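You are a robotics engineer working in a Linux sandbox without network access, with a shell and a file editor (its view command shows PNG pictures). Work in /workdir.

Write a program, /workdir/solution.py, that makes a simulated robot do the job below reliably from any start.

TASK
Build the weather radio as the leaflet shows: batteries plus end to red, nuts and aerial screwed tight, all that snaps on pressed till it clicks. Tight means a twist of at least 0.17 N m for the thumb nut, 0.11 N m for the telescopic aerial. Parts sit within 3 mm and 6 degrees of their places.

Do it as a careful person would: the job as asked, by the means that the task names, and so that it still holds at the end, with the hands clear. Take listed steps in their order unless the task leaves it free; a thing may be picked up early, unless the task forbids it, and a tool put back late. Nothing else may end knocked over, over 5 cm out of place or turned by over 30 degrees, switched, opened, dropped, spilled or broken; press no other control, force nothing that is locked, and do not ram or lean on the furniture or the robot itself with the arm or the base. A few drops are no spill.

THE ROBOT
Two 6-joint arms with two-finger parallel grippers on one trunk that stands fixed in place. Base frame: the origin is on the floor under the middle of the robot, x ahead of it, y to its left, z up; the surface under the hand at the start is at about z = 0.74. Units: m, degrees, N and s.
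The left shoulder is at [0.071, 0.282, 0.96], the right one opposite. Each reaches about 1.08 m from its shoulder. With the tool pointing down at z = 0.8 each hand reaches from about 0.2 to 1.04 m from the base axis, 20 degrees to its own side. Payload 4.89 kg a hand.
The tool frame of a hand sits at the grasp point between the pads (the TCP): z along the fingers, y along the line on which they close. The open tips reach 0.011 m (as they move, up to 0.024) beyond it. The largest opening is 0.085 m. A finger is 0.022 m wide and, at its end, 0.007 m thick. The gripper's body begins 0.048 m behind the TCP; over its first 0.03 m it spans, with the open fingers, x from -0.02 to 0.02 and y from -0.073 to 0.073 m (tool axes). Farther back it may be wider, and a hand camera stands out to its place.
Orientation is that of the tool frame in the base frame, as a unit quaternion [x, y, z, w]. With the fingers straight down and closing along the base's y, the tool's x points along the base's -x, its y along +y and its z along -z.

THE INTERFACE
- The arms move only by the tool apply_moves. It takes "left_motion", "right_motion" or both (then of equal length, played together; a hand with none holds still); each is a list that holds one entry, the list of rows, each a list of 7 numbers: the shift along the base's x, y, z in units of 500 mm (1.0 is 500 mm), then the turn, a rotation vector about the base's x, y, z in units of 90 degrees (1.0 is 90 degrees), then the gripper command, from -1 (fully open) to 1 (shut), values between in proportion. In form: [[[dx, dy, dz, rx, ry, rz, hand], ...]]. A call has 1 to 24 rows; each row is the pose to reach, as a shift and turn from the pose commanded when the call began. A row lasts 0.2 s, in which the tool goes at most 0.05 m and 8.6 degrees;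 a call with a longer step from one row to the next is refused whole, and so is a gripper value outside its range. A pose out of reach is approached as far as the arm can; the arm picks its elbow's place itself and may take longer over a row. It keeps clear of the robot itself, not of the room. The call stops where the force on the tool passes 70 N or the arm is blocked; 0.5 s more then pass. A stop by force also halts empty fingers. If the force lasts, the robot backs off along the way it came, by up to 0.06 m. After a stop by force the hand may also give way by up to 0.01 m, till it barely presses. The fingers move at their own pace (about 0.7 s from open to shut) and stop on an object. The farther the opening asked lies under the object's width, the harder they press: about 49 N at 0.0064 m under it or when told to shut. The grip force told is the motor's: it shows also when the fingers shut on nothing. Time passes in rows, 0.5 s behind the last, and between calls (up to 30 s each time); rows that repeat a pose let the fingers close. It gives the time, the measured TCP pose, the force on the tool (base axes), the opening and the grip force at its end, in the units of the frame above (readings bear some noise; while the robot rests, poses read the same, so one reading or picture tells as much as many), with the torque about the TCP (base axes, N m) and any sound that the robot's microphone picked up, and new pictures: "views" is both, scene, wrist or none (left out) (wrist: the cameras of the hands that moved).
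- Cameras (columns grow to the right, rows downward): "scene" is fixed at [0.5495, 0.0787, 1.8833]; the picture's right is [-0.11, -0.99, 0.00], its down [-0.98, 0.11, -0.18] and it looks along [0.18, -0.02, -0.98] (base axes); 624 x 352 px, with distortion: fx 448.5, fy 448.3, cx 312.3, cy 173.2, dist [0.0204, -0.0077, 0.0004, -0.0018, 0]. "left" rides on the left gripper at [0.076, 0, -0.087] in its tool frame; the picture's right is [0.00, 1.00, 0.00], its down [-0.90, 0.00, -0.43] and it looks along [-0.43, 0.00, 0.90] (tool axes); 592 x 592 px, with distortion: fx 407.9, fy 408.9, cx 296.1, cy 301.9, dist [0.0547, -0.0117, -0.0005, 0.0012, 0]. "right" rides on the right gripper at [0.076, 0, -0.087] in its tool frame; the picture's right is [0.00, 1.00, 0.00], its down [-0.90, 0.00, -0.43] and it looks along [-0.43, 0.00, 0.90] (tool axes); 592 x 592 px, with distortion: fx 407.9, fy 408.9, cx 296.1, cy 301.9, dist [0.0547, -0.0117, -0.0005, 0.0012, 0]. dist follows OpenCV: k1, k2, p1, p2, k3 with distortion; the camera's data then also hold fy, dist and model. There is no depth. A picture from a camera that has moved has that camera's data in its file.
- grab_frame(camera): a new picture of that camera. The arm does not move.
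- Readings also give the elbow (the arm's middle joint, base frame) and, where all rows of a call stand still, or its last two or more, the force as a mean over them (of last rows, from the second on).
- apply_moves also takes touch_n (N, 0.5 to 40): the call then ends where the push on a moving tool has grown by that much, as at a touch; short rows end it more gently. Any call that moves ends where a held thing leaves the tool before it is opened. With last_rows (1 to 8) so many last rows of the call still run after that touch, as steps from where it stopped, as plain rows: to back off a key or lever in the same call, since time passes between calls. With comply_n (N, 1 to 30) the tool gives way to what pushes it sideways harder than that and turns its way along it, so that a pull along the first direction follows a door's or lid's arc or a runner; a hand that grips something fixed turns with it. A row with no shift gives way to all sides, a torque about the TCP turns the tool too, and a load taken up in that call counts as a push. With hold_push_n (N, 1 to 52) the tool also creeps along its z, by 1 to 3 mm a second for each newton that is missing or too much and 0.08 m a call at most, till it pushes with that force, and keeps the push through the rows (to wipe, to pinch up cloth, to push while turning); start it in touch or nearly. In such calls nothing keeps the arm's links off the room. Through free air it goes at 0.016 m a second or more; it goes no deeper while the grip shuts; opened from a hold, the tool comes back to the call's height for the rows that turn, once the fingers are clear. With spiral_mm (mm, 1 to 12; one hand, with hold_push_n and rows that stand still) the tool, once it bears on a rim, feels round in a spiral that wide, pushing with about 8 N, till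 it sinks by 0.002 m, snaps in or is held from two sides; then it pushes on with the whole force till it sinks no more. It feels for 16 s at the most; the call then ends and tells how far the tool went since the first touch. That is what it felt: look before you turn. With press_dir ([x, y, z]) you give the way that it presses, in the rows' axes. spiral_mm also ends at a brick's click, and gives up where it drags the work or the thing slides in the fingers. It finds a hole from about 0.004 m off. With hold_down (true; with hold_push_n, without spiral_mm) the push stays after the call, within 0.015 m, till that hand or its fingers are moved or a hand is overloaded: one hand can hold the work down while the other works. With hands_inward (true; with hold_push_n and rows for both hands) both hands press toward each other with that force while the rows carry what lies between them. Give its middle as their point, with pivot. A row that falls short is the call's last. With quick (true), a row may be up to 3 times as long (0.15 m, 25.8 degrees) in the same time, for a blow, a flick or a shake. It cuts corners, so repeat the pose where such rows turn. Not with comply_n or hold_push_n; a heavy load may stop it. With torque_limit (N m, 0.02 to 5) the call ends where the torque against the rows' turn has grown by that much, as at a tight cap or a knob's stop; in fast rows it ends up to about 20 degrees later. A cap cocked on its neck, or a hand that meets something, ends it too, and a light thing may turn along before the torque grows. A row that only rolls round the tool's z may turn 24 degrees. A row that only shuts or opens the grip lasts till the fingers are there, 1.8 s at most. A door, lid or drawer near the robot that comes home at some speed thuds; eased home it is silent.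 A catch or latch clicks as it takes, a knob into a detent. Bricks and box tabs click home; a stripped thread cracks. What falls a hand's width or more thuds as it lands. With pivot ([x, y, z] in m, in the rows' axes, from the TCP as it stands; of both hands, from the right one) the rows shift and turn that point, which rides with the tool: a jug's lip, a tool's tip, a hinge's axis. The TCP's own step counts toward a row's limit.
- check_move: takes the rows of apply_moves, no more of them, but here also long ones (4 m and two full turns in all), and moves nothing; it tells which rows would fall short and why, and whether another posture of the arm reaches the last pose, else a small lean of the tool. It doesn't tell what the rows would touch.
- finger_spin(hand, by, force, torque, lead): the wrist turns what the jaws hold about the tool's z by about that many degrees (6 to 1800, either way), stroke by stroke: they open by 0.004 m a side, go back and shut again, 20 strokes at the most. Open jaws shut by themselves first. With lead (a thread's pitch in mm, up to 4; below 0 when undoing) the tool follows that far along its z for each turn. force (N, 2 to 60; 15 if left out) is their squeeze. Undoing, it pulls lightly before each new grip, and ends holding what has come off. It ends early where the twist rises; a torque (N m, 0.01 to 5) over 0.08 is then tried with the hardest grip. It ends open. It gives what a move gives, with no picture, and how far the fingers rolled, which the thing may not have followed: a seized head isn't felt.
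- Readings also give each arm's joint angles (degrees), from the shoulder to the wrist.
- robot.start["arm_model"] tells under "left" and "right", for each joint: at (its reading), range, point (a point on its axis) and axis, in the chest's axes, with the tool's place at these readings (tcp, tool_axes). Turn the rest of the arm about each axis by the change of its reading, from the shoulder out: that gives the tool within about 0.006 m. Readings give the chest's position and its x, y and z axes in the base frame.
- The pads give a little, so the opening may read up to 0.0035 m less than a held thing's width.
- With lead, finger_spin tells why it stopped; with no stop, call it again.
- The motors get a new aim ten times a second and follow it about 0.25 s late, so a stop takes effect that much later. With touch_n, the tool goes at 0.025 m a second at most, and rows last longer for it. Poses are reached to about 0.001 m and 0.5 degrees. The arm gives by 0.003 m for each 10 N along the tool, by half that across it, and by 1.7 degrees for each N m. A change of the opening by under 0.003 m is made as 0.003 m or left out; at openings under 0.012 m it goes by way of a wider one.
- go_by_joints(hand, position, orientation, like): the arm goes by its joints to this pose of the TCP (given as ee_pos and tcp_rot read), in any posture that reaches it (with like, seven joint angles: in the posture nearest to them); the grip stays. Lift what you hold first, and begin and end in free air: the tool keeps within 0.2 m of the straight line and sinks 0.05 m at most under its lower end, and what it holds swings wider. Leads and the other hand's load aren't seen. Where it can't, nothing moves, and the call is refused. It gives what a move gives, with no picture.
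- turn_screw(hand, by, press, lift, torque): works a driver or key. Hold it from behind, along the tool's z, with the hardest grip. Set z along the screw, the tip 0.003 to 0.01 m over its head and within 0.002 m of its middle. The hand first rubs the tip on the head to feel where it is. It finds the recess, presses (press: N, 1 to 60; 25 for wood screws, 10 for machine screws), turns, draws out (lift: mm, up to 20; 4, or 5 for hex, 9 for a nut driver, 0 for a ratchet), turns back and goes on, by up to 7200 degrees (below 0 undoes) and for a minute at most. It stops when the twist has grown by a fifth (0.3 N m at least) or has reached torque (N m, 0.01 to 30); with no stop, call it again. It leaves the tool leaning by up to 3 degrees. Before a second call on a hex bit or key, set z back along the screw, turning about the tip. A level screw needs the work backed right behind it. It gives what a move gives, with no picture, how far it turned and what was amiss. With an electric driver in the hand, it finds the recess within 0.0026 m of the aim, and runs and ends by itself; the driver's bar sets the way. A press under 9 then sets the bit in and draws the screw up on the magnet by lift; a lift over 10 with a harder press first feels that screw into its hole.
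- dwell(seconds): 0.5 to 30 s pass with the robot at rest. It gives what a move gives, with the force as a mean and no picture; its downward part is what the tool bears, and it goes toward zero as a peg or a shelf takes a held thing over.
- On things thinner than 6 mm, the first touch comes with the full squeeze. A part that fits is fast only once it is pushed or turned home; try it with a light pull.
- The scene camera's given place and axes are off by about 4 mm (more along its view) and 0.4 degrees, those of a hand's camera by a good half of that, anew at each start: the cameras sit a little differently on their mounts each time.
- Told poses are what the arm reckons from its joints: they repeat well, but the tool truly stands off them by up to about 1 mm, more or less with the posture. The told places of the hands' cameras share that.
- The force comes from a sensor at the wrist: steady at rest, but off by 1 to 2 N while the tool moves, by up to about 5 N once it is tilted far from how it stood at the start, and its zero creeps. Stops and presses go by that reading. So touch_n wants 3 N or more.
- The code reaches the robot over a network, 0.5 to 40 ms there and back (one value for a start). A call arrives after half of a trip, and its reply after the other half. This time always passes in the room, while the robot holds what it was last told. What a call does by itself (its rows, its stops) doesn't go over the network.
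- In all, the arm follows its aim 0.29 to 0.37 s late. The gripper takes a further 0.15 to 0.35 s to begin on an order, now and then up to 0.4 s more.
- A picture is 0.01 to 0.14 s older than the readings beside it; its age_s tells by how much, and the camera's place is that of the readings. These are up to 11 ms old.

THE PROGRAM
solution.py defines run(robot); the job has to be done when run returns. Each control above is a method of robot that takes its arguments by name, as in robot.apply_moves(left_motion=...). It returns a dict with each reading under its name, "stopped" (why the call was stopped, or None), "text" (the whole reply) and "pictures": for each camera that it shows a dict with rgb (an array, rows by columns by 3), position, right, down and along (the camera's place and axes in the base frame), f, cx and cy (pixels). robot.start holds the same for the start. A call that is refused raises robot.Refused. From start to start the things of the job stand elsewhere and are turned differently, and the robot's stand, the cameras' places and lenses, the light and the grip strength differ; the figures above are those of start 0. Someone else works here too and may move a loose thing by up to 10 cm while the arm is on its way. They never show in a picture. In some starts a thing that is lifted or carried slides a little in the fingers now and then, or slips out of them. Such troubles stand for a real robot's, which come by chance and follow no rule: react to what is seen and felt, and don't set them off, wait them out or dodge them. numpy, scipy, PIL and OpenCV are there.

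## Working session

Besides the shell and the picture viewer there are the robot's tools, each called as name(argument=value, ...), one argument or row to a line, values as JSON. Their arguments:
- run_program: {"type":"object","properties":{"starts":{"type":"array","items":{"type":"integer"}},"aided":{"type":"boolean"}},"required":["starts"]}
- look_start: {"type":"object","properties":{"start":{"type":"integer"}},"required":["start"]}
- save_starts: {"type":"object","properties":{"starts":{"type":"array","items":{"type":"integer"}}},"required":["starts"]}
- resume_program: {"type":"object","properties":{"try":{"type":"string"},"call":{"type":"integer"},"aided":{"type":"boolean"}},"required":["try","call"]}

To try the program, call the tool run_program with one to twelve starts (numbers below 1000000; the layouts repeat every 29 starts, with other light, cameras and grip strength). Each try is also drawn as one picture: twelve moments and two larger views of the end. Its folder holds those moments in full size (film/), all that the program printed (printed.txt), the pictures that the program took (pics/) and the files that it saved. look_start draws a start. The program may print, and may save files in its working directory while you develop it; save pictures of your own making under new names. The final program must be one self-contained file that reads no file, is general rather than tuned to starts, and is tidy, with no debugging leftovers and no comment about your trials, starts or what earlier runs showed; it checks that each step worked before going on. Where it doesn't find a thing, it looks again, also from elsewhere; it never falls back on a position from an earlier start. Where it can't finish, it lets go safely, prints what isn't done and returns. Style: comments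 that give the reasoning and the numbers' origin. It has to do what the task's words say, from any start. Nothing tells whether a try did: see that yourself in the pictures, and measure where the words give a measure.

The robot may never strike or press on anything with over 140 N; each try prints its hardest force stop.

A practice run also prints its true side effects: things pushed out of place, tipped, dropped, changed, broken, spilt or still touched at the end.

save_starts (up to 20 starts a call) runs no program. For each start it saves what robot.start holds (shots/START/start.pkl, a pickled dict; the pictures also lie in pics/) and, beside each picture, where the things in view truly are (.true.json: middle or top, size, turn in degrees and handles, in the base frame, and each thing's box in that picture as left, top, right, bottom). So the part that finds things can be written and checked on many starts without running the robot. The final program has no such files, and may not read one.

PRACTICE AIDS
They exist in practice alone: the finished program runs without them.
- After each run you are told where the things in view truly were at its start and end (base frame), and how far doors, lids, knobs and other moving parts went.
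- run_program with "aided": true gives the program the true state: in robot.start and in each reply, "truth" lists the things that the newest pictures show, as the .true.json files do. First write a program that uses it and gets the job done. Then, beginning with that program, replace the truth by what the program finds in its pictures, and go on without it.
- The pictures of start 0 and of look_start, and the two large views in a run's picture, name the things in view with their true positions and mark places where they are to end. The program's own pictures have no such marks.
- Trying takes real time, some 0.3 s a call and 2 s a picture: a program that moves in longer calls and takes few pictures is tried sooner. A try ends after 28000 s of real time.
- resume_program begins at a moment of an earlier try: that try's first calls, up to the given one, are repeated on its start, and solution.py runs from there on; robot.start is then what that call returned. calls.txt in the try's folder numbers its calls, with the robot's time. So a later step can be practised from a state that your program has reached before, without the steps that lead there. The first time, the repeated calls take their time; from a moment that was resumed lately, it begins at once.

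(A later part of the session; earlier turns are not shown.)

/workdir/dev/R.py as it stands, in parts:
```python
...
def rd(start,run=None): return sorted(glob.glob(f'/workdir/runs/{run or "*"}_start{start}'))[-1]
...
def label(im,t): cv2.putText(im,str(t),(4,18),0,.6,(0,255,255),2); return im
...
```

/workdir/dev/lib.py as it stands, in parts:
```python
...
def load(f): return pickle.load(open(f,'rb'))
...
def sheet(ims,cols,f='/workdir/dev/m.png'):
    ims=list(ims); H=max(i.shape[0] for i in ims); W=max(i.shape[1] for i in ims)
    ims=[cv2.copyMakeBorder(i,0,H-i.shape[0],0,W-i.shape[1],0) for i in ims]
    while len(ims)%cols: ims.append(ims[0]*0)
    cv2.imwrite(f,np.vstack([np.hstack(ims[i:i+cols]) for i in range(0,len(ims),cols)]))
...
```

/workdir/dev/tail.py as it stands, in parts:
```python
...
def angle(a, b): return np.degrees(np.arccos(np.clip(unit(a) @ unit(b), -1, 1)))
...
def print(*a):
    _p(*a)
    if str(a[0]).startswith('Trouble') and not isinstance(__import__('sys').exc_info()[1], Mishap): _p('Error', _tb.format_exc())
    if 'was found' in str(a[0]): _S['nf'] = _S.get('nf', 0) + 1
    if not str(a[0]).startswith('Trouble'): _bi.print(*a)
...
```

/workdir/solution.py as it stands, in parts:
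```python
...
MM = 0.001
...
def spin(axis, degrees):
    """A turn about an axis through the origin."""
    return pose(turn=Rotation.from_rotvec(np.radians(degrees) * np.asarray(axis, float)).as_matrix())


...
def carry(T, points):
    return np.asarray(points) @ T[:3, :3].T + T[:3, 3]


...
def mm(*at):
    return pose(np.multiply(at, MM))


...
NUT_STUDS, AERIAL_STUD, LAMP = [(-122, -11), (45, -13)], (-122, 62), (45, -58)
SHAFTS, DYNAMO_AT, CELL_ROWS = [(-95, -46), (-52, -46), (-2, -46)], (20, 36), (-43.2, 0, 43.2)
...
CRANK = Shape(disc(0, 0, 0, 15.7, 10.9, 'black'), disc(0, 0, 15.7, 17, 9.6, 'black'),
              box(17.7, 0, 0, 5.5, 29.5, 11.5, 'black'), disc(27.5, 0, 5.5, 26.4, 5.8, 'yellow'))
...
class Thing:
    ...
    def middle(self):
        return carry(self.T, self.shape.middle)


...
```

View /workdir/dev/m.png

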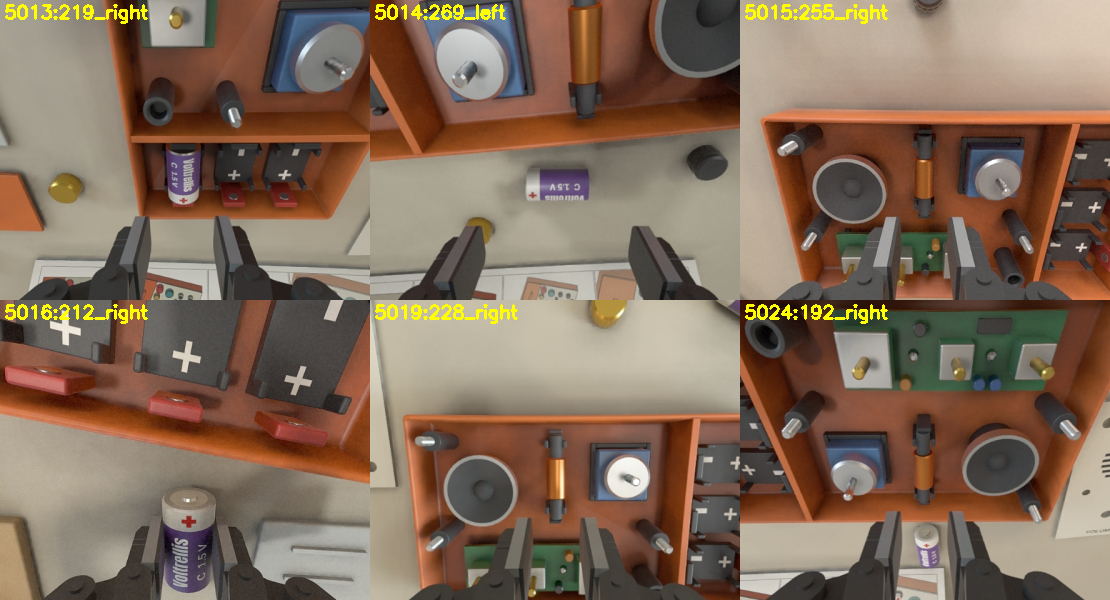

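```bash
cd /workdir/dev; cat > w5.py <<'EOF'
from R import *
ims=[]
for st,a,b in ((5013,185,205),(5016,180,205)):
    d=rd(st,'051'); n=lambda f:int(os.path.basename(f).split('_')[0])
    fs=sorted((f for f in glob.glob(d+'/pics/*.png') if a<=n(f)<=b),key=n)[-6:]
    ims+=[label(cv2.resize(np.uint8(255*(cv2.imread(f)[:480]/255)**.7),(247,200),interpolation=cv2.INTER_AREA),f'{st}:{n(f)}') for f in fs]
sheet(ims,6)
EOF
python w5.py
```

```text
(no output)
```

View /workdir/dev/m.png

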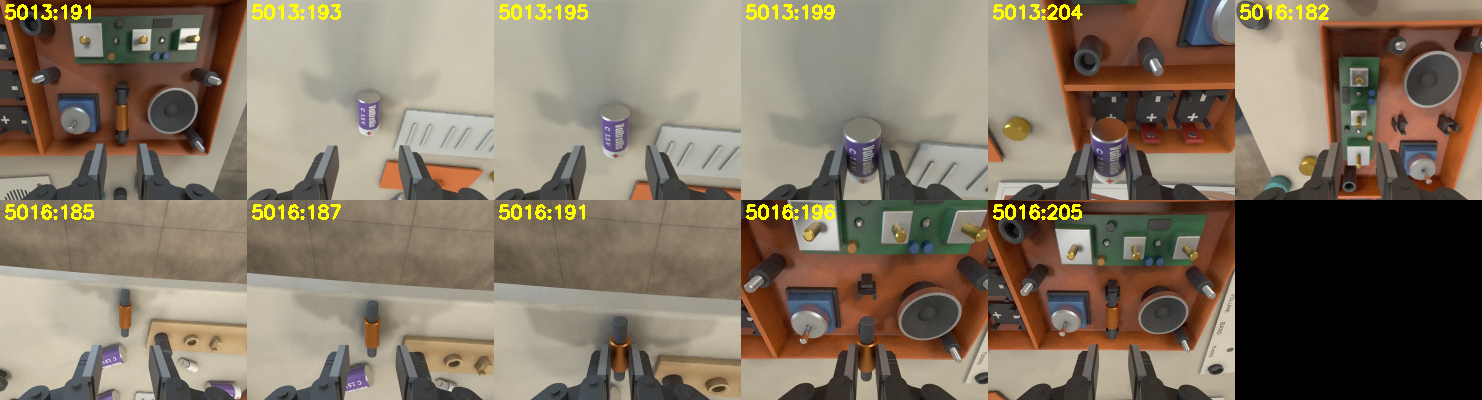

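run_program(
  starts=[5025,5026,5027,5028,5029,5030,5031,5032,5033,5034,5035,5036],
)

```text
start 5025: the program ran to its end; ended at 1535 s after 621 calls; force stops 0; side effects: none; picture: runs/052_start5025/film.png
truly, at the start (base frame, m): radio chassis middle [0.815, -0.105, 0.769], turned -90.0 degrees; loudspeaker middle [0.608, -0.5, 0.756], turned -65.0 degrees; dynamo middle [0.73, -0.3, 0.766], turned 86.0 degrees; tuner board middle [0.709, 0.138, 0.76], turned -57.0 degrees; radio panel middle [0.909, 0.252, 0.754], turned -1.0 degrees; ferrite rod middle [0.632, -0.232, 0.748], turned -44.0 degrees; radio battery middle [0.709, -0.469, 0.753], turned -177.0 degrees; radio battery middle [0.768, -0.306, 0.753], turned 96.0 degrees; radio battery middle [0.757, -0.354, 0.755], turned 33.0 degrees; battery lid middle [1.098, -0.417, 0.752], turned -123.0 degrees; thumb nut middle [0.94, -0.101, 0.748], turned 57.0 degrees; thumb nut middle [0.65, -0.089, 0.748], turned 59.0 degrees; telescopic aerial middle [0.641, -0.413, 0.815], turned -92.0 degrees; small knob middle [0.621, 0.075, 0.749], turned -165.0 degrees; small knob middle [0.97, -0.05, 0.749], turned 88.0 degrees; tuning knob middle [0.898, 0.102, 0.749], turned 150.0 degrees
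truly, at the end (base frame, m): radio chassis middle [0.808, -0.084, 0.769], turned -80.0 degrees; radio panel middle [0.801, -0.046, 0.796], turned -80.0 degrees; battery lid middle [0.826, -0.184, 0.789], turned -80.0 degrees; thumb nut middle [0.803, -0.13, 0.794], turned 38.0 degrees; thumb nut middle [0.776, 0.034, 0.794], turned 56.0 degrees; telescopic aerial middle [0.848, 0.047, 0.853], turned 163.0 degrees; small knob middle [0.746, 0.001, 0.796], turned -110.0 degrees; small knob middle [0.754, -0.041, 0.796], turned 8.0 degrees; tuning knob middle [0.763, -0.09, 0.796], turned 84.0 degrees; winding crank middle [0.849, -0.109, 0.802], turned -80.0 degrees; lamp dome middle [0.759, -0.138, 0.799], turned 145.0 degrees; parts rest middle [0.643, -0.355, 0.75], turned -92.0 degrees
Trouble: the battery is not where it was.
Trouble: the lid slipped out of the fingers.
Trouble: the lid is not where it was.
The radio is built.

start 5026: the program ran to its end; ended at 1730 s after 720 calls; force stops 0; side effects: none; picture: runs/052_start5026/film.png
truly, at the start (base frame, m): radio chassis middle [0.939, 0.035, 0.769], turned -84.0 degrees; loudspeaker middle [0.776, -0.161, 0.756], turned -7.0 degrees; dynamo middle [0.812, -0.348, 0.766], turned 41.0 degrees; tuner board middle [0.745, 0.227, 0.76], turned -100.0 degrees; radio panel middle [0.941, 0.332, 0.754], turned 65.0 degrees; ferrite rod middle [0.792, -0.272, 0.748], turned -167.0 degrees; radio battery middle [0.937, -0.346, 0.753], turned -138.0 degrees; radio battery middle [0.885, -0.208, 0.758], turned -1.0 degrees; radio battery middle [0.7, -0.148, 0.753], turned 55.0 degrees; battery lid middle [1.093, -0.304, 0.752], turned 55.0 degrees; thumb nut middle [0.802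, 0.058, 0.748], turned -66.0 degrees; thumb nut middle [0.68, -0.429, 0.748], turned -87.0 degrees; telescopic aerial middle [0.677, -0.345, 0.815], turned -104.0 degrees; small knob middle [0.815, 0.13, 0.749], turned 107.0 degrees; small knob middle [0.68, 0.163, 0.749], turned 82.0 degrees; tuning knob middle [0.79, -0.034, 0.749], turned -86.0 degrees
truly, at the end (base frame, m): radio chassis middle [0.821, 0.055, 0.769], turned -84.0 degrees; radio panel middle [0.816, 0.093, 0.796], turned -83.0 degrees; battery lid middle [0.832, -0.046, 0.789], turned 97.0 degrees; thumb nut middle [0.796, 0.175, 0.794], turned -58.0 degrees; thumb nut middle [0.813, 0.009, 0.794], turned -63.0 degrees; telescopic aerial middle [0.869, 0.183, 0.853], turned 129.0 degrees; small knob middle [0.764, 0.144, 0.796], turned 158.0 degrees; small knob middle [0.769, 0.102, 0.796], turned 60.0 degrees; tuning knob middle [0.775, 0.052, 0.796], turned -39.0 degrees; winding crank middle [0.859, 0.028, 0.802], turned -83.0 degrees; lamp dome middle [0.768, 0.004, 0.799], turned 38.0 degrees; parts rest middle [0.691, -0.289, 0.75], turned -104.0 degrees
Trouble: the thumb nut is not where it was.
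Trouble: the dynamo slipped out of the fingers.
Trouble: the battery slipped out of the fingers.
Trouble: the panel slipped out of the fingers.
The radio is built.

start 5027: the program ran to its end; ended at 1477 s after 599 calls; force stops 0; side effects: none; picture: runs/052_start5027/film.png
truly, at the start (base frame, m): radio chassis middle [0.815, 0.095, 0.769], turned -90.0 degrees; loudspeaker middle [0.747, -0.115, 0.756], turned -115.0 degrees; dynamo middle [0.748, -0.243, 0.766], turned 120.0 degrees; tuner board middle [0.62, 0.215, 0.76], turned 91.0 degrees; radio panel middle [0.884, 0.358, 0.754], turned 3.0 degrees; ferrite rod middle [0.697, -0.326, 0.748], turned 15.0 degrees; radio battery middle [0.976, -0.076, 0.753], turned -24.0 degrees; radio battery middle [0.945, 0.082, 0.753], turned 128.0 degrees; radio battery middle [0.867, -0.297, 0.753], turned -134.0 degrees; battery lid middle [0.984, -0.232, 0.752], turned -31.0 degrees; thumb nut middle [0.696, 0.247, 0.748], turned -71.0 degrees; thumb nut middle [0.652, -0.077, 0.748], turned 19.0 degrees; telescopic aerial middle [0.663, -0.248, 0.815], turned -83.0 degrees; small knob middle [0.712, 0.322, 0.749], turned 128.0 degrees; small knob middle [0.633, 0.025, 0.749], turned 148.0 degrees; tuning knob middle [0.678, 0.085, 0.749], turned 16.0 degrees
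truly, at the end (base frame, m): radio chassis middle [0.815, 0.094, 0.769], turned -90.0 degrees; radio panel middle [0.815, 0.133, 0.796], turned -90.0 degrees; battery lid middle [0.815, -0.007, 0.789], turned -90.0 degrees; thumb nut middle [0.805, 0.217, 0.794], turned -85.0 degrees; thumb nut middle [0.802, 0.05, 0.794], turned -3.0 degrees; telescopic aerial middle [0.878, 0.216, 0.853], turned -100.0 degrees; small knob middle [0.77, 0.189, 0.796], turned 157.0 degrees; small knob middle [0.77, 0.146, 0.796], turned 133.0 degrees; tuning knob middle [0.77, 0.096, 0.796], turned -46.0 degrees; winding crank middle [0.851, 0.064, 0.802], turned -89.0 degrees; lamp dome middle [0.756, 0.05, 0.799], turned -147.0 degrees; check valve middle [0.68, -0.575, 0.751], turned -90.0 degrees; pump knob middle [0.76, -0.48, 0.754], turned -90.0 degrees; gasket middle [0.675, -0.675, 0.757], turned -90.0 degrees
Trouble: the battery is not where it was.
Trouble: the battery is not where it was.
The radio is built.

start 5028: the program ran to its end; ended at 1545 s after 634 calls; force stops 0; side effects: none; picture: runs/052_start5028/film.png
truly, at the start (base frame, m): radio chassis middle [0.917, -0.029, 0.769], turned 91.0 degrees; loudspeaker middle [0.739, -0.111, 0.756], turned 171.0 degrees; dynamo middle [0.912, -0.232, 0.766], turned -68.0 degrees; tuner board middle [0.728, 0.37, 0.76], turned -78.0 degrees; radio panel middle [0.888, 0.284, 0.754], turned 0.0 degrees; ferrite rod middle [0.761, -0.464, 0.748], turned -153.0 degrees; radio battery middle [0.677, -0.131, 0.753], turned -88.0 degrees; radio battery middle [0.765, -0.278, 0.755], turned 158.0 degrees; radio battery middle [0.731, -0.386, 0.753], turned -96.0 degrees; battery lid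 middle [0.999, -0.367, 0.752], turned -63.0 degrees; thumb nut middle [0.731, -0.451, 0.748], turned 136.0 degrees; thumb nut middle [0.628, -0.083, 0.748], turned -92.0 degrees; telescopic aerial middle [0.652, -0.346, 0.815], turned -78.0 degrees; small knob middle [0.615, 0.123, 0.749], turned -20.0 degrees; small knob middle [0.726, 0.2, 0.749], turned -176.0 degrees; tuning knob middle [0.672, 0.127, 0.749], turned 133.0 degrees
truly, at the end (base frame, m): radio chassis middle [0.805, -0.016, 0.769], turned 95.0 degrees; radio panel middle [0.808, -0.055, 0.796], turned 94.0 degrees; battery lid middle [0.797, 0.085, 0.789], turned -86.0 degrees; thumb nut middle [0.825, -0.136, 0.794], turned 154.0 degrees; thumb nut middle [0.814, 0.03, 0.794], turned -102.0 degrees; telescopic aerial middle [0.753, -0.142, 0.853], turned -83.0 degrees; small knob middle [0.859, -0.107, 0.796], turned -17.0 degrees; small knob middle [0.855, -0.064, 0.796], turned 129.0 degrees; tuning knob middle [0.851, -0.015, 0.796], turned -177.0 degrees; winding crank middle [0.766, 0.012, 0.802], turned 94.0 degrees; lamp dome middle [0.86, 0.033, 0.799], turned 87.0 degrees; parts rest middle [0.64, -0.289, 0.75], turned -78.0 degrees; check valve middle [0.68, -0.675, 0.751], turned -90.0 degrees; pump knob middle [0.76, -0.58, 0.754], turned -90.0 degrees
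Trouble: the radio is not where it was.
Trouble: the fingers met something on their way to the ferrite rod.
Trouble: the battery is not where it was.
The radio is built.

start 5029: the program ran to its end; ended at 1441 s after 589 calls; force stops 0; side effects: none; picture: runs/052_start5029/film.png
truly, at the start (base frame, m): radio chassis middle [0.815, -0.005, 0.769], turned -90.0 degrees; loudspeaker middle [0.747, -0.384, 0.756], turned 178.0 degrees; dynamo middle [0.96, -0.095, 0.766], turned 16.0 degrees; tuner board middle [0.721, 0.329, 0.76], turned 147.0 degrees; radio panel middle [0.895, 0.331, 0.754], turned 82.0 degrees; ferrite rod middle [0.651, -0.402, 0.748], turned -39.0 degrees; radio battery middle [0.918, -0.437, 0.753], turned 64.0 degrees; radio battery middle [0.95, 0.043, 0.753], turned 33.0 degrees; radio battery middle [0.73, -0.236, 0.753], turned -132.0 degrees; battery lid middle [0.998, -0.275, 0.752], turned 25.0 degrees; thumb nut middle [0.654, -0.073, 0.748], turned 119.0 degrees; thumb nut middle [0.721, 0.178, 0.748], turned 77.0 degrees; telescopic aerial middle [0.651, -0.31, 0.815], turned -91.0 degrees; small knob middle [0.653, 0.136, 0.749], turned 43.0 degrees; small knob middle [0.656, -0.013, 0.749], turned 33.0 degrees; tuning knob middle [0.698, 0.08, 0.749], turned 72.0 degrees
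truly, at the end (base frame, m): radio chassis middle [0.816, -0.004, 0.769], turned -90.0 degrees; radio panel middle [0.817, 0.035, 0.796], turned -90.0 degrees; battery lid middle [0.816, -0.106, 0.789], turned 90.0 degrees; thumb nut middle [0.803, -0.049, 0.794], turned 107.0 degrees; thumb nut middle [0.806, 0.118, 0.794], turned 75.0 degrees; telescopic aerial middle [0.879, 0.117, 0.853], turned -99.0 degrees; small knob middle [0.771, 0.091, 0.796], turned 88.0 degrees; small knob middle [0.771, 0.048, 0.796], turned 16.0 degrees; tuning knob middle [0.77, -0.002, 0.796], turned 10.0 degrees; winding crank middle [0.853, -0.035, 0.802], turned -89.0 degrees; lamp dome middle [0.759, -0.048, 0.799], turned -139.0 degrees; parts rest middle [0.652, -0.252, 0.75], turned -91.0 degrees; check valve middle [0.68, -0.675, 0.751], turned -90.0 degrees; pump knob middle [0.76, -0.58, 0.754], turned -90.0 degrees
Trouble: the battery is not where it was.
The radio is built.

start 5030: the program ran to its end; ended at 1496 s after 633 calls; force stops 0; side effects: none; picture: runs/052_start5030/film.png
truly, at the start (base frame, m): radio chassis middle [0.841, 0.071, 0.769], turned 2.0 degrees; loudspeaker middle [0.734, -0.22, 0.756], turned 52.0 degrees; dynamo middle [0.736, -0.321, 0.766], turned -145.0 degrees; tuner board middle [0.711, 0.307, 0.76], turned -86.0 degrees; radio panel middle [0.889, 0.322, 0.754], turned -97.0 degrees; ferrite rod middle [0.629, -0.041, 0.748], turned -3.0 degrees; radio battery middle [0.839, -0.234, 0.758], turned 4.0 degrees; radio battery middle [0.71, -0.444, 0.753], turned 19.0 degrees; radio battery middle [0.957, -0.099, 0.753], turned -55.0 degrees; battery lid middle [1.001, -0.302, 0.752], turned -84.0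 degrees; thumb nut middle [0.637, 0.041, 0.748], turned -52.0 degrees; thumb nut middle [0.696, -0.108, 0.748], turned -142.0 degrees; telescopic aerial middle [0.636, -0.302, 0.815], turned -96.0 degrees; small knob middle [0.73, 0.196, 0.749], turned 41.0 degrees; small knob middle [0.753, -0.099, 0.749], turned -103.0 degrees; tuning knob middle [0.885, -0.058, 0.749], turned -41.0 degrees
truly, at the end (base frame, m): radio chassis middle [0.776, 0.091, 0.769], turned 3.0 degrees; radio panel middle [0.738, 0.089, 0.796], turned 3.0 degrees; battery lid middle [0.878, 0.096, 0.789], turned 2.0 degrees; thumb nut middle [0.655, 0.075, 0.794], turned -7.0 degrees; thumb nut middle [0.822, 0.08, 0.794], turned -151.0 degrees; telescopic aerial middle [0.652, 0.148, 0.853], turned -71.0 degrees; small knob middle [0.684, 0.04, 0.796], turned 58.0 degrees; small knob middle [0.727, 0.043, 0.796], turned -86.0 degrees; tuning knob middle [0.777, 0.046, 0.796], turned -38.0 degrees; winding crank middle [0.805, 0.128, 0.802], turned 2.0 degrees; lamp dome middle [0.824, 0.035, 0.799], turned 67.0 degrees; parts rest middle [0.642, -0.244, 0.75], turned -96.0 degrees; check valve middle [0.68, -0.675, 0.751], turned -90.0 degrees; pump knob middle [0.76, -0.58, 0.754], turned -90.0 degrees
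The radio is built.

start 5031: the program ran to its end; ended at 1524 s after 654 calls; force stops 0; side effects: none; picture: runs/052_start5031/film.png
truly, at the start (base frame, m): radio chassis middle [0.898, -0.03, 0.769], turned -92.0 degrees; loudspeaker middle [0.752, -0.103, 0.756], turned -81.0 degrees; dynamo middle [0.788, -0.376, 0.766], turned 105.0 degrees; tuner board middle [0.76, 0.288, 0.76], turned 90.0 degrees; radio panel middle [0.952, 0.295, 0.754], turned -74.0 degrees; ferrite rod middle [0.771, -0.292, 0.748], turned 5.0 degrees; radio battery middle [1.021, 0.037, 0.753], turned -76.0 degrees; radio battery middle [0.925, -0.319, 0.758], turned -83.0 degrees; radio battery middle [0.861, -0.433, 0.753], turned -152.0 degrees; battery lid middle [1.085, -0.335, 0.752], turned 174.0 degrees; thumb nut middle [0.773, -0.033, 0.748], turned -153.0 degrees; thumb nut middle [0.714, -0.008, 0.748], turned 14.0 degrees; telescopic aerial middle [0.688, -0.317, 0.815], turned -86.0 degrees; small knob middle [0.666, 0.306, 0.749], turned -179.0 degrees; small knob middle [0.68, 0.113, 0.749], turned 21.0 degrees; tuning knob middle [0.647, 0.02, 0.749], turned -151.0 degrees
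truly, at the end (base frame, m): radio chassis middle [0.808, -0.007, 0.769], turned -92.0 degrees; radio panel middle [0.809, 0.031, 0.796], turned -92.0 degrees; battery lid middle [0.805, -0.109, 0.789], turned -92.0 degrees; thumb nut middle [0.801, 0.115, 0.794], turned -171.0 degrees; thumb nut middle [0.794, -0.052, 0.794], turned 11.0 degrees; telescopic aerial middle [0.874, 0.113, 0.853], turned -128.0 degrees; small knob middle [0.764, 0.046, 0.796], turned 104.0 degrees; small knob middle [0.765, 0.089, 0.796], turned 64.0 degrees; tuning knob middle [0.762, -0.004, 0.796], turned 162.0 degrees; winding crank middle [0.843, -0.04, 0.802], turned -91.0 degrees; lamp dome middle [0.749, -0.051, 0.799], turned 102.0 degrees; parts rest middle [0.684, -0.259, 0.75], turned -86.0 degrees
The radio is built.

start 5032: the program ran to its end; ended at 1437 s after 574 calls; force stops 0; side effects: none; picture: runs/052_start5032/film.png
truly, at the start (base frame, m): radio chassis middle [0.802, -0.034, 0.769], turned -94.0 degrees; loudspeaker middle [0.738, -0.267, 0.756], turned -93.0 degrees; dynamo middle [0.94, -0.245, 0.766], turned 26.0 degrees; tuner board middle [0.68, 0.347, 0.76], turned -170.0 degrees; radio panel middle [0.861, 0.24, 0.754], turned -92.0 degrees; ferrite rod middle [0.649, -0.471, 0.748], turned 46.0 degrees; radio battery middle [0.811, -0.465, 0.753], turned 15.0 degrees; radio battery middle [0.64, -0.006, 0.753], turned 110.0 degrees; radio battery middle [0.729, -0.382, 0.753], turned -78.0 degrees; battery lid middle [1.039, -0.381, 0.752], turned 5.0 degrees; thumb nut middle [0.727, 0.19, 0.748], turned -176.0 degrees; thumb nut middle [0.621, -0.071, 0.748], turned -48.0 degrees; telescopic aerial middle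 [0.636, -0.398, 0.815], turned -99.0 degrees; small knob middle [0.939, 0.1, 0.749], turned 72.0 degrees; small knob middle [0.636, -0.142, 0.749], turned 94.0 degrees; tuning knob middle [0.657, 0.256, 0.749], turned -126.0 degrees
truly, at the end (base frame, m): radio chassis middle [0.797, -0.036, 0.769], turned -95.0 degrees; radio panel middle [0.801, 0.002, 0.796], turned -95.0 degrees; battery lid middle [0.788, -0.137, 0.789], turned 85.0 degrees; thumb nut middle [0.798, 0.086, 0.794], turned 166.0 degrees; thumb nut middle [0.78, -0.08, 0.794], turned -67.0 degrees; telescopic aerial middle [0.87, 0.079, 0.853], turned 126.0 degrees; small knob middle [0.757, 0.019, 0.796], turned 21.0 degrees; small knob middle [0.761, 0.062, 0.796], turned 104.0 degrees; tuning knob middle [0.752, -0.03, 0.796], turned 153.0 degrees; winding crank middle [0.829, -0.071, 0.802], turned -95.0 degrees; lamp dome middle [0.736, -0.075, 0.799], turned 13.0 degrees; parts rest middle [0.645, -0.341, 0.75], turned -99.0 degrees
The radio is built.

start 5033: the program ran to its end; ended at 1772 s after 734 calls; force stops 0; side effects: none; picture: runs/052_start5033/film.png
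truly, at the start (base frame, m): radio chassis middle [0.806, -0.031, 0.769], turned -88.0 degrees; loudspeaker middle [0.958, -0.17, 0.756], turned -54.0 degrees; dynamo middle [0.683, -0.129, 0.766], turned 88.0 degrees; tuner board middle [0.659, 0.274, 0.76], turned -59.0 degrees; radio panel middle [0.884, 0.26, 0.754], turned -86.0 degrees; ferrite rod middle [0.817, -0.336, 0.754], turned -74.0 degrees; radio battery middle [0.958, -0.256, 0.753], turned -168.0 degrees; radio battery middle [0.94, -0.066, 0.753], turned -91.0 degrees; radio battery middle [0.773, -0.437, 0.753], turned 162.0 degrees; battery lid middle [0.966, -0.422, 0.752], turned -169.0 degrees; thumb nut middle [0.719, -0.278, 0.748], turned 65.0 degrees; thumb nut middle [0.699, -0.21, 0.748], turned 35.0 degrees; telescopic aerial middle [0.645, -0.413, 0.815], turned -87.0 degrees; small knob middle [0.755, 0.158, 0.749], turned -57.0 degrees; small knob middle [0.647, 0.008, 0.749], turned 64.0 degrees; tuning knob middle [0.619, -0.115, 0.749], turned -3.0 degrees
truly, at the end (base frame, m): radio chassis middle [0.805, -0.03, 0.769], turned -88.0 degrees; radio panel middle [0.803, 0.009, 0.796], turned -88.0 degrees; battery lid middle [0.809, -0.131, 0.789], turned -87.0 degrees; thumb nut middle [0.789, 0.092, 0.794], turned 89.0 degrees; thumb nut middle [0.794, -0.075, 0.794], turned 39.0 degrees; telescopic aerial middle [0.862, 0.095, 0.853], turned 135.0 degrees; small knob middle [0.755, 0.063, 0.796], turned 35.0 degrees; small knob middle [0.757, 0.02, 0.796], turned 80.0 degrees; tuning knob middle [0.759, -0.03, 0.796], turned 46.0 degrees; winding crank middle [0.843, -0.059, 0.802], turned -88.0 degrees; lamp dome middle [0.748, -0.077, 0.799], turned -101.0 degrees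; parts rest middle [0.642, -0.355, 0.75], turned -87.0 degrees
Trouble: the dynamo is not where it was.
Trouble: the small knob slipped out of the fingers.
Trouble: the small knob does not go into its place.
Trouble: the bulb is not where it was.
The radio is built.

start 5034: the program ran to its end; ended at 1622 s after 689 calls; force stops 0; side effects: none; picture: runs/052_start5034/film.png
truly, at the start (base frame, m): radio chassis middle [0.858, -0.089, 0.769], turned -88.0 degrees; loudspeaker middle [0.701, -0.19, 0.756], turned 73.0 degrees; dynamo middle [0.89, -0.52, 0.766], turned 0.0 degrees; tuner board middle [0.755, 0.184, 0.76], turned -91.0 degrees; radio panel middle [0.947, 0.239, 0.754], turned 11.0 degrees; ferrite rod middle [0.729, -0.102, 0.748], turned -129.0 degrees; radio battery middle [1.015, -0.27, 0.753], turned -110.0 degrees; radio battery middle [1.033, -0.157, 0.753], turned 127.0 degrees; radio battery middle [1.014, -0.383, 0.753], turned -89.0 degrees; battery lid middle [1.073, -0.414, 0.752], turned 10.0 degrees; thumb nut middle [0.704, -0.074, 0.748], turned 136.0 degrees; thumb nut middle [0.782, -0.477, 0.748], turned -12.0 degrees; telescopic aerial middle [0.758, -0.383, 0.815], turned -89.0 degrees; small knob middle [0.688, 0.119, 0.749], turned 162.0 degrees; small knob middle [0.666, 0.2, 0.749], turned 23.0 degrees; tuning knob middle [0.73, 0.047, 0.749], turned 117.0 degrees
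truly, at the end (base frame, m): radio chassis middle [0.826, -0.046, 0.769], turned -77.0 degrees; radio panel middle [0.818, -0.009, 0.796], turned -77.0 degrees; battery lid middle [0.848, -0.145, 0.789], turned -77.0 degrees; thumb nut middle [0.788, 0.07, 0.794], turned 125.0 degrees; thumb nut middle [0.823, -0.093, 0.794], turned 13.0 degrees; telescopic aerial middle [0.859, 0.086, 0.853], turned 155.0 degrees; small knob middle [0.761, 0.036, 0.796], turned -146.0 degrees; small knob middle [0.77, -0.006, 0.796], turned 5.0 degrees; tuning knob middle [0.78, -0.055, 0.796], turned 69.0 degrees; winding crank middle [0.868, -0.069, 0.802], turned -77.0 degrees; lamp dome middle [0.78, -0.103, 0.799], turned -109.0 degrees
Trouble: the battery is not where it was.
Trouble: the battery slipped out of the fingers.
The radio is built.

start 5035: the program ran to its end; ended at 1834 s after 716 calls; force stops 0; side effects: none; picture: runs/052_start5035/film.png
truly, at the start (base frame, m): radio chassis middle [0.802, -0.004, 0.769], turned -89.0 degrees; loudspeaker middle [0.694, -0.427, 0.756], turned -56.0 degrees; dynamo middle [0.738, -0.296, 0.766], turned 167.0 degrees; tuner board middle [0.701, 0.283, 0.76], turned -66.0 degrees; radio panel middle [0.901, 0.311, 0.754], turned -76.0 degrees; ferrite rod middle [0.597, -0.374, 0.748], turned 86.0 degrees; radio battery middle [0.751, -0.401, 0.753], turned -63.0 degrees; radio battery middle [1.078, -0.282, 0.753], turned 80.0 degrees; radio battery middle [0.708, -0.229, 0.753], turned -93.0 degrees; battery lid middle [0.972, -0.298, 0.752], turned -10.0 degrees; thumb nut middle [0.662, 0.035, 0.748], turned -44.0 degrees; thumb nut middle [0.681, -0.14, 0.748], turned -157.0 degrees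; telescopic aerial middle [0.648, -0.328, 0.815], turned -90.0 degrees; small knob middle [0.939, -0.034, 0.749], turned 89.0 degrees; small knob middle [0.967, 0.102, 0.749], turned 166.0 degrees; tuning knob middle [0.753, -0.195, 0.749], turned -98.0 degrees
truly, at the end (base frame, m): radio chassis middle [0.8, -0.008, 0.769], turned -88.0 degrees; radio panel middle [0.799, 0.032, 0.796], turned -88.0 degrees; battery lid middle [0.803, -0.109, 0.789], turned -88.0 degrees; thumb nut middle [0.785, 0.114, 0.794], turned -55.0 degrees; thumb nut middle [0.788, -0.053, 0.794], turned -169.0 degrees; telescopic aerial middle [0.858, 0.116, 0.853], turned 127.0 degrees; small knob middle [0.753, 0.044, 0.796], turned 1.0 degrees; small knob middle [0.752, 0.087, 0.796], turned -162.0 degrees; tuning knob middle [0.754, -0.006, 0.796], turned 24.0 degrees; winding crank middle [0.836, -0.037, 0.802], turned -88.0 degrees; lamp dome middle [0.744, -0.054, 0.799], turned -46.0 degrees; parts rest middle [0.648, -0.268, 0.75], turned -90.0 degrees; check valve middle [0.68, -0.675, 0.751], turned -90.0 degrees
Trouble: the battery is not where it was.
Trouble: the bulb is not where it was.
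The radio is built.

start 5036: the program ran to its end; ended at 1497 s after 601 calls; force stops 0; side effects: none; picture: runs/052_start5036/film.png
truly, at the start (base frame, m): radio chassis middle [0.815, 0.095, 0.769], turned -90.0 degrees; loudspeaker middle [0.767, -0.328, 0.756], turned 2.0 degrees; dynamo middle [0.737, -0.172, 0.766], turned 54.0 degrees; tuner board middle [0.687, 0.386, 0.76], turned -76.0 degrees; radio panel middle [0.921, 0.371, 0.754], turned -95.0 degrees; ferrite rod middle [0.752, -0.109, 0.748], turned 179.0 degrees; radio battery middle [0.739, -0.263, 0.753], turned 22.0 degrees; radio battery middle [0.84, -0.166, 0.758], turned 0.0 degrees; radio battery middle [0.876, -0.344, 0.753], turned -24.0 degrees; battery lid middle [1.009, -0.193, 0.752], turned 67.0 degrees; thumb nut middle [0.974, 0.132, 0.748], turned 165.0 degrees; thumb nut middle [0.667, 0.0, 0.748], turned -137.0 degrees; telescopic aerial middle [0.648, -0.228, 0.815], turned -90.0 degrees; small knob middle [0.66, -0.056, 0.749], turned -25.0 degrees; small knob middle [0.963, 0.083, 0.749], turned -79.0 degrees; tuning knob middle [0.697, 0.084, 0.749], turned -176.0 degrees
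truly, at the end (base frame, m): radio chassis middle [0.814, 0.095, 0.769], turned -90.0 degrees; radio panel middle [0.814, 0.132, 0.796], turned -90.0 degrees; battery lid middle [0.815, -0.007, 0.789], turned 90.0 degrees; thumb nut middle [0.801, 0.049, 0.794], turned -179.0 degrees; thumb nut middle [0.803, 0.216, 0.794], turned -120.0 degrees; telescopic aerial middle [0.876, 0.217, 0.853], turned -52.0 degrees; small knob middle [0.769, 0.189, 0.796], turned 36.0 degrees; small knob middle [0.768, 0.146, 0.796], turned -126.0 degrees; tuning knob middle [0.768, 0.096, 0.796], turned 123.0 degrees; winding crank middle [0.851, 0.063, 0.802], turned -89.0 degrees; lamp dome middle [0.756, 0.049, 0.799], turned 8.0 degrees; check valve middle [0.68, -0.575, 0.751], turned -90.0 degrees; pump knob middle [0.76, -0.48, 0.754], turned -90.0 degrees; gasket middle [0.675, -0.675, 0.757], turned -90.0 degrees
Trouble: the dynamo is not where it was.
The radio is built.
```

```bash
cd /workdir/dev; cat > w6.py <<'EOF'
from R import *
import json
E={5025:"808 -84 801 -46 826 -184 803 -130 776 34 848 47 746 1 754 -41 763 -90 849 -109 759 -138",
5026:"821 55 816 93 832 -46 796 175 813 9 869 183 764 144 769 102 775 52 859 28 768 4",
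5027:"815 94 815 133 815 -7 805 217 802 50 878 216 770 189 770 146 770 96 851 64 756 50",
5028:"805 -16 808 -55 797 85 825 -136 814 30 753 -142 859 -107 855 -64 851 -15 766 12 860 33",
5029:"816 -4 817 35 816 -106 803 -49 806 118 879 117 771 91 771 48 770 -2 853 -35 759 -48",
5030:"776 91 738 89 878 96 655 75 822 80 652 148 684 40 727 43 777 46 805 128 824 35",
5031:"808 -7 809 31 805 -109 801 115 794 -52 874 113 764 46 765 89 762 -4 843 -40 749 -51",
5032:"797 -36 801 2 788 -137 798 86 780 -80 870 79 757 19 761 62 752 -30 829 -71 736 -75",
5033:"805 -30 803 9 809 -131 789 92 794 -75 862 95 755 63 757 20 759 -30 843 -59 748 -77",
5034:"826 -46 818 -9 848 -145 788 70 823 -93 859 86 761 36 770 -6 780 -55 868 -69 780 -103",
5035:"800 -8 799 32 803 -109 785 114 788 -53 858 116 753 44 752 87 754 -6 836 -37 744 -54",
5036:"814 95 814 132 815 -7 801 49 803 216 876 217 769 189 768 146 768 96 851 63 756 49"}
N=np.array([(0,0),(-38.5,0),(101.9,0),*NUT_STUDS,AERIAL_STUD,*SHAFTS,(20+CRANK.middle[0]*1000,36),LAMP])@[1,1j]
ims=[]; n=lambda f:int(os.path.basename(f).split('_')[0])
for s,t in E.items():
    P=np.array(t.split(),float).reshape(-1,2)@[1,1j]; r=(P[2]-P[1])/abs(P[2]-P[1]); M=N[np.abs(((P-P[0])/r)[:,None]-N).argmin(1)]
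    r=((P-P.mean())*np.conj(M-M.mean())).sum(); r/=abs(r); print(s,len(set(M)),np.abs((P-P.mean())/r-(M-M.mean())).max().round(1),end='; ')
    C=mm(P[0].real,P[0].imag,740)@spin(Z,np.degrees(np.angle(r)))
    inner=cells=None
    for f in sorted((f for f in glob.glob(rd(s,'052')+'/pics/*.png') if 'scene' not in f),key=n):
        p=json.load(open(f[:-4]+'.json')); im=cv2.imread(f)
        q=(carry(C,np.array([(-34.3,34,33),(-90,25,35),(20,36,30)])*MM)-p['position'])@np.c_[p['right'],p['down'],p['along']]
        u=np.int32(q[:,:2]/q[:,2:]*p['f']+(p['cx'],p['cy']))
        h=cv2.cvtColor(cv2.blur(im,(5,5)),cv2.COLOR_BGR2HSV).astype(int); H,S,V=np.moveaxis(h,2,0)
        if inner is None and (u>30).all() and (u<(560,340)).all() and 10<=H[u[0,1],u[0,0]]<20 and S[u[0,1],u[0,0]]>190 and S[u[1,1],u[1,0]]<110 and abs(u[0,0]-296)<25: inner=f
        if ((H>120)&(H<160)&(S>60)&(V>35)).mean()>.005 and ((H<14)&(S>150)&(V>40)).mean()>.04: cells=f
    for f in (inner,cells):
        ims.append(label(cv2.resize(np.uint8(255*(cv2.imread(f)[:440]/255)**.7),(296,220),interpolation=cv2.INTER_AREA),f'{s}:{n(f)}') if f else np.zeros((220,296,3),np.uint8))
sheet(ims,6)
EOF
python w6.py; echo; cd ..; grep -c slipped runs/05[12]_*/printed.txt | grep -v ":0"; cat runs/05[12]_*/printed.txt | grep -v "not where" | sort | uniq -c; cmp solution.py dev/final_v2.py && cmp solution.py runs/052_start5036/solution.py && echo same
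```

```text
5025 11 0.6; 5026 11 0.8; 5027 11 1.1; 5028 11 1.0; 5029 11 1.0; 5030 11 1.1; 5031 11 0.5; 5032 11 1.2; 5033 11 0.9; 5034 11 0.9; 5035 11 0.9; 5036 11 1.0; 
runs/051_start5014/printed.txt:2
runs/051_start5021/printed.txt:1
runs/051_start5023/printed.txt:3
runs/052_start5025/printed.txt:1
runs/052_start5026/printed.txt:3
runs/052_start5033/printed.txt:1
runs/052_start5034/printed.txt:1
     24 The radio is built.
      3 Trouble: the battery slipped out of the fingers.
      2 Trouble: the bulb does not go into its place.
      1 Trouble: the dynamo slipped out of the fingers.
      1 Trouble: the fingers met something on their way to the ferrite rod.
      2 Trouble: the lid slipped out of the fingers.
      2 Trouble: the loudspeaker slipped out of the fingers.
      1 Trouble: the panel slipped out of the fingers.
      1 Trouble: the small knob does not go into its place.
      1 Trouble: the small knob slipped out of the fingers.
      1 Trouble: the thumb nut slipped out of the fingers.
      1 Trouble: the tuner board slipped out of the fingers.
same
```

View /workdir/dev/m.png

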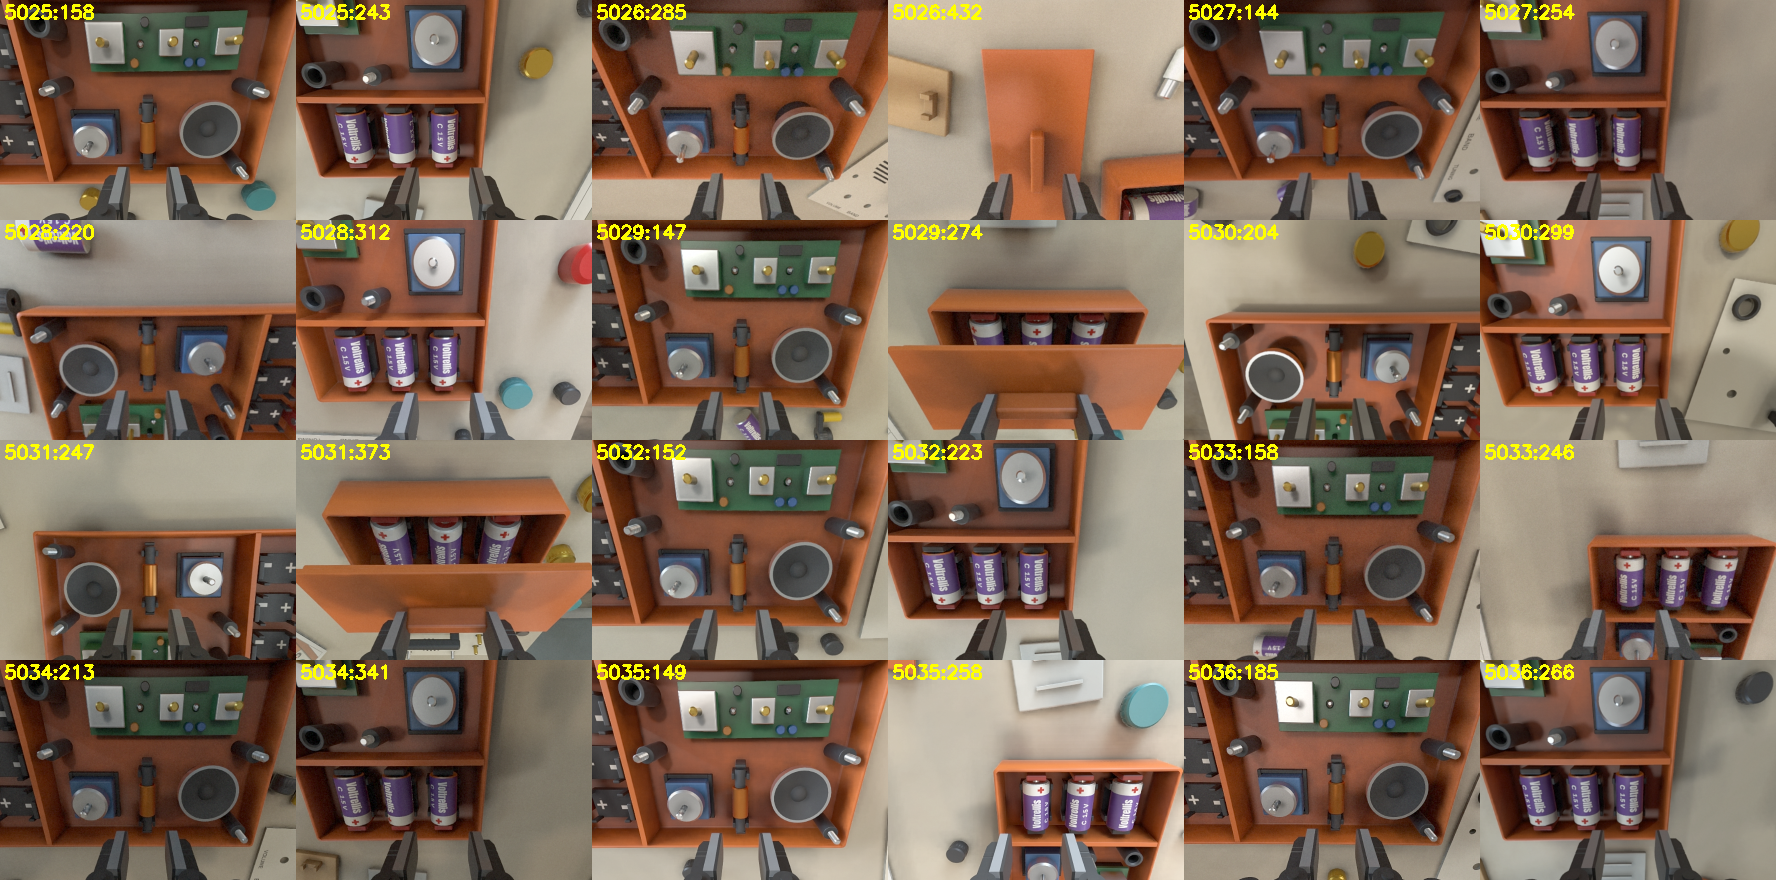

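```bash
cd /workdir/dev; cat > w7.py <<'EOF'
from R import *
n=lambda f:int(os.path.basename(f).split('_')[0]); out=[]
for f in sorted((f for f in glob.glob(rd(5026,'052')+'/pics/*.png') if 'scene' not in f and n(f)<425),key=n):
    H,S,V=np.moveaxis(cv2.cvtColor(cv2.blur(cv2.imread(f),(5,5)),cv2.COLOR_BGR2HSV).astype(int),2,0)
    if ((H>120)&(H<160)&(S>60)&(V>35)).mean()>.008 and ((H<14)&(S>150)&(V>40)).mean()>.04: out.append(f)
sheet([label(cv2.resize(np.uint8(255*(cv2.imread(f)[:440]/255)**.7),(296,220),interpolation=cv2.INTER_AREA),f'5026:{n(f)}') for f in out[-3:]],3)
EOF
python w7.py; tail -12 ../solution.py
```

```text
            self.park(arm)


def run(robot):
    builder, left = Builder(robot), list(STEPS)
    if builder.attempt(builder.take_stock):
        while left and builder.attempt(builder.work, left[0]):
            left.pop(0)
    if left:
        builder.attempt(builder.recover)
    builder.attempt(builder.leave)
    print('Not done: ' + ', '.join(step.kind.name for step in left) if left else 'The radio is built.')
```

View /workdir/dev/m.png

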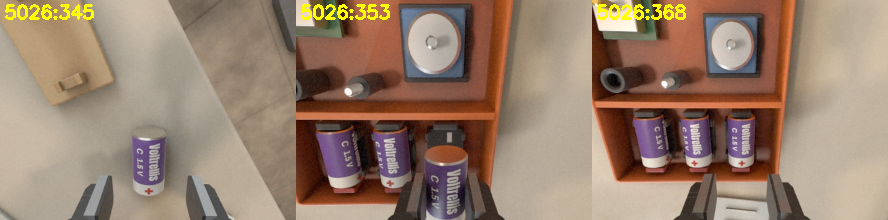

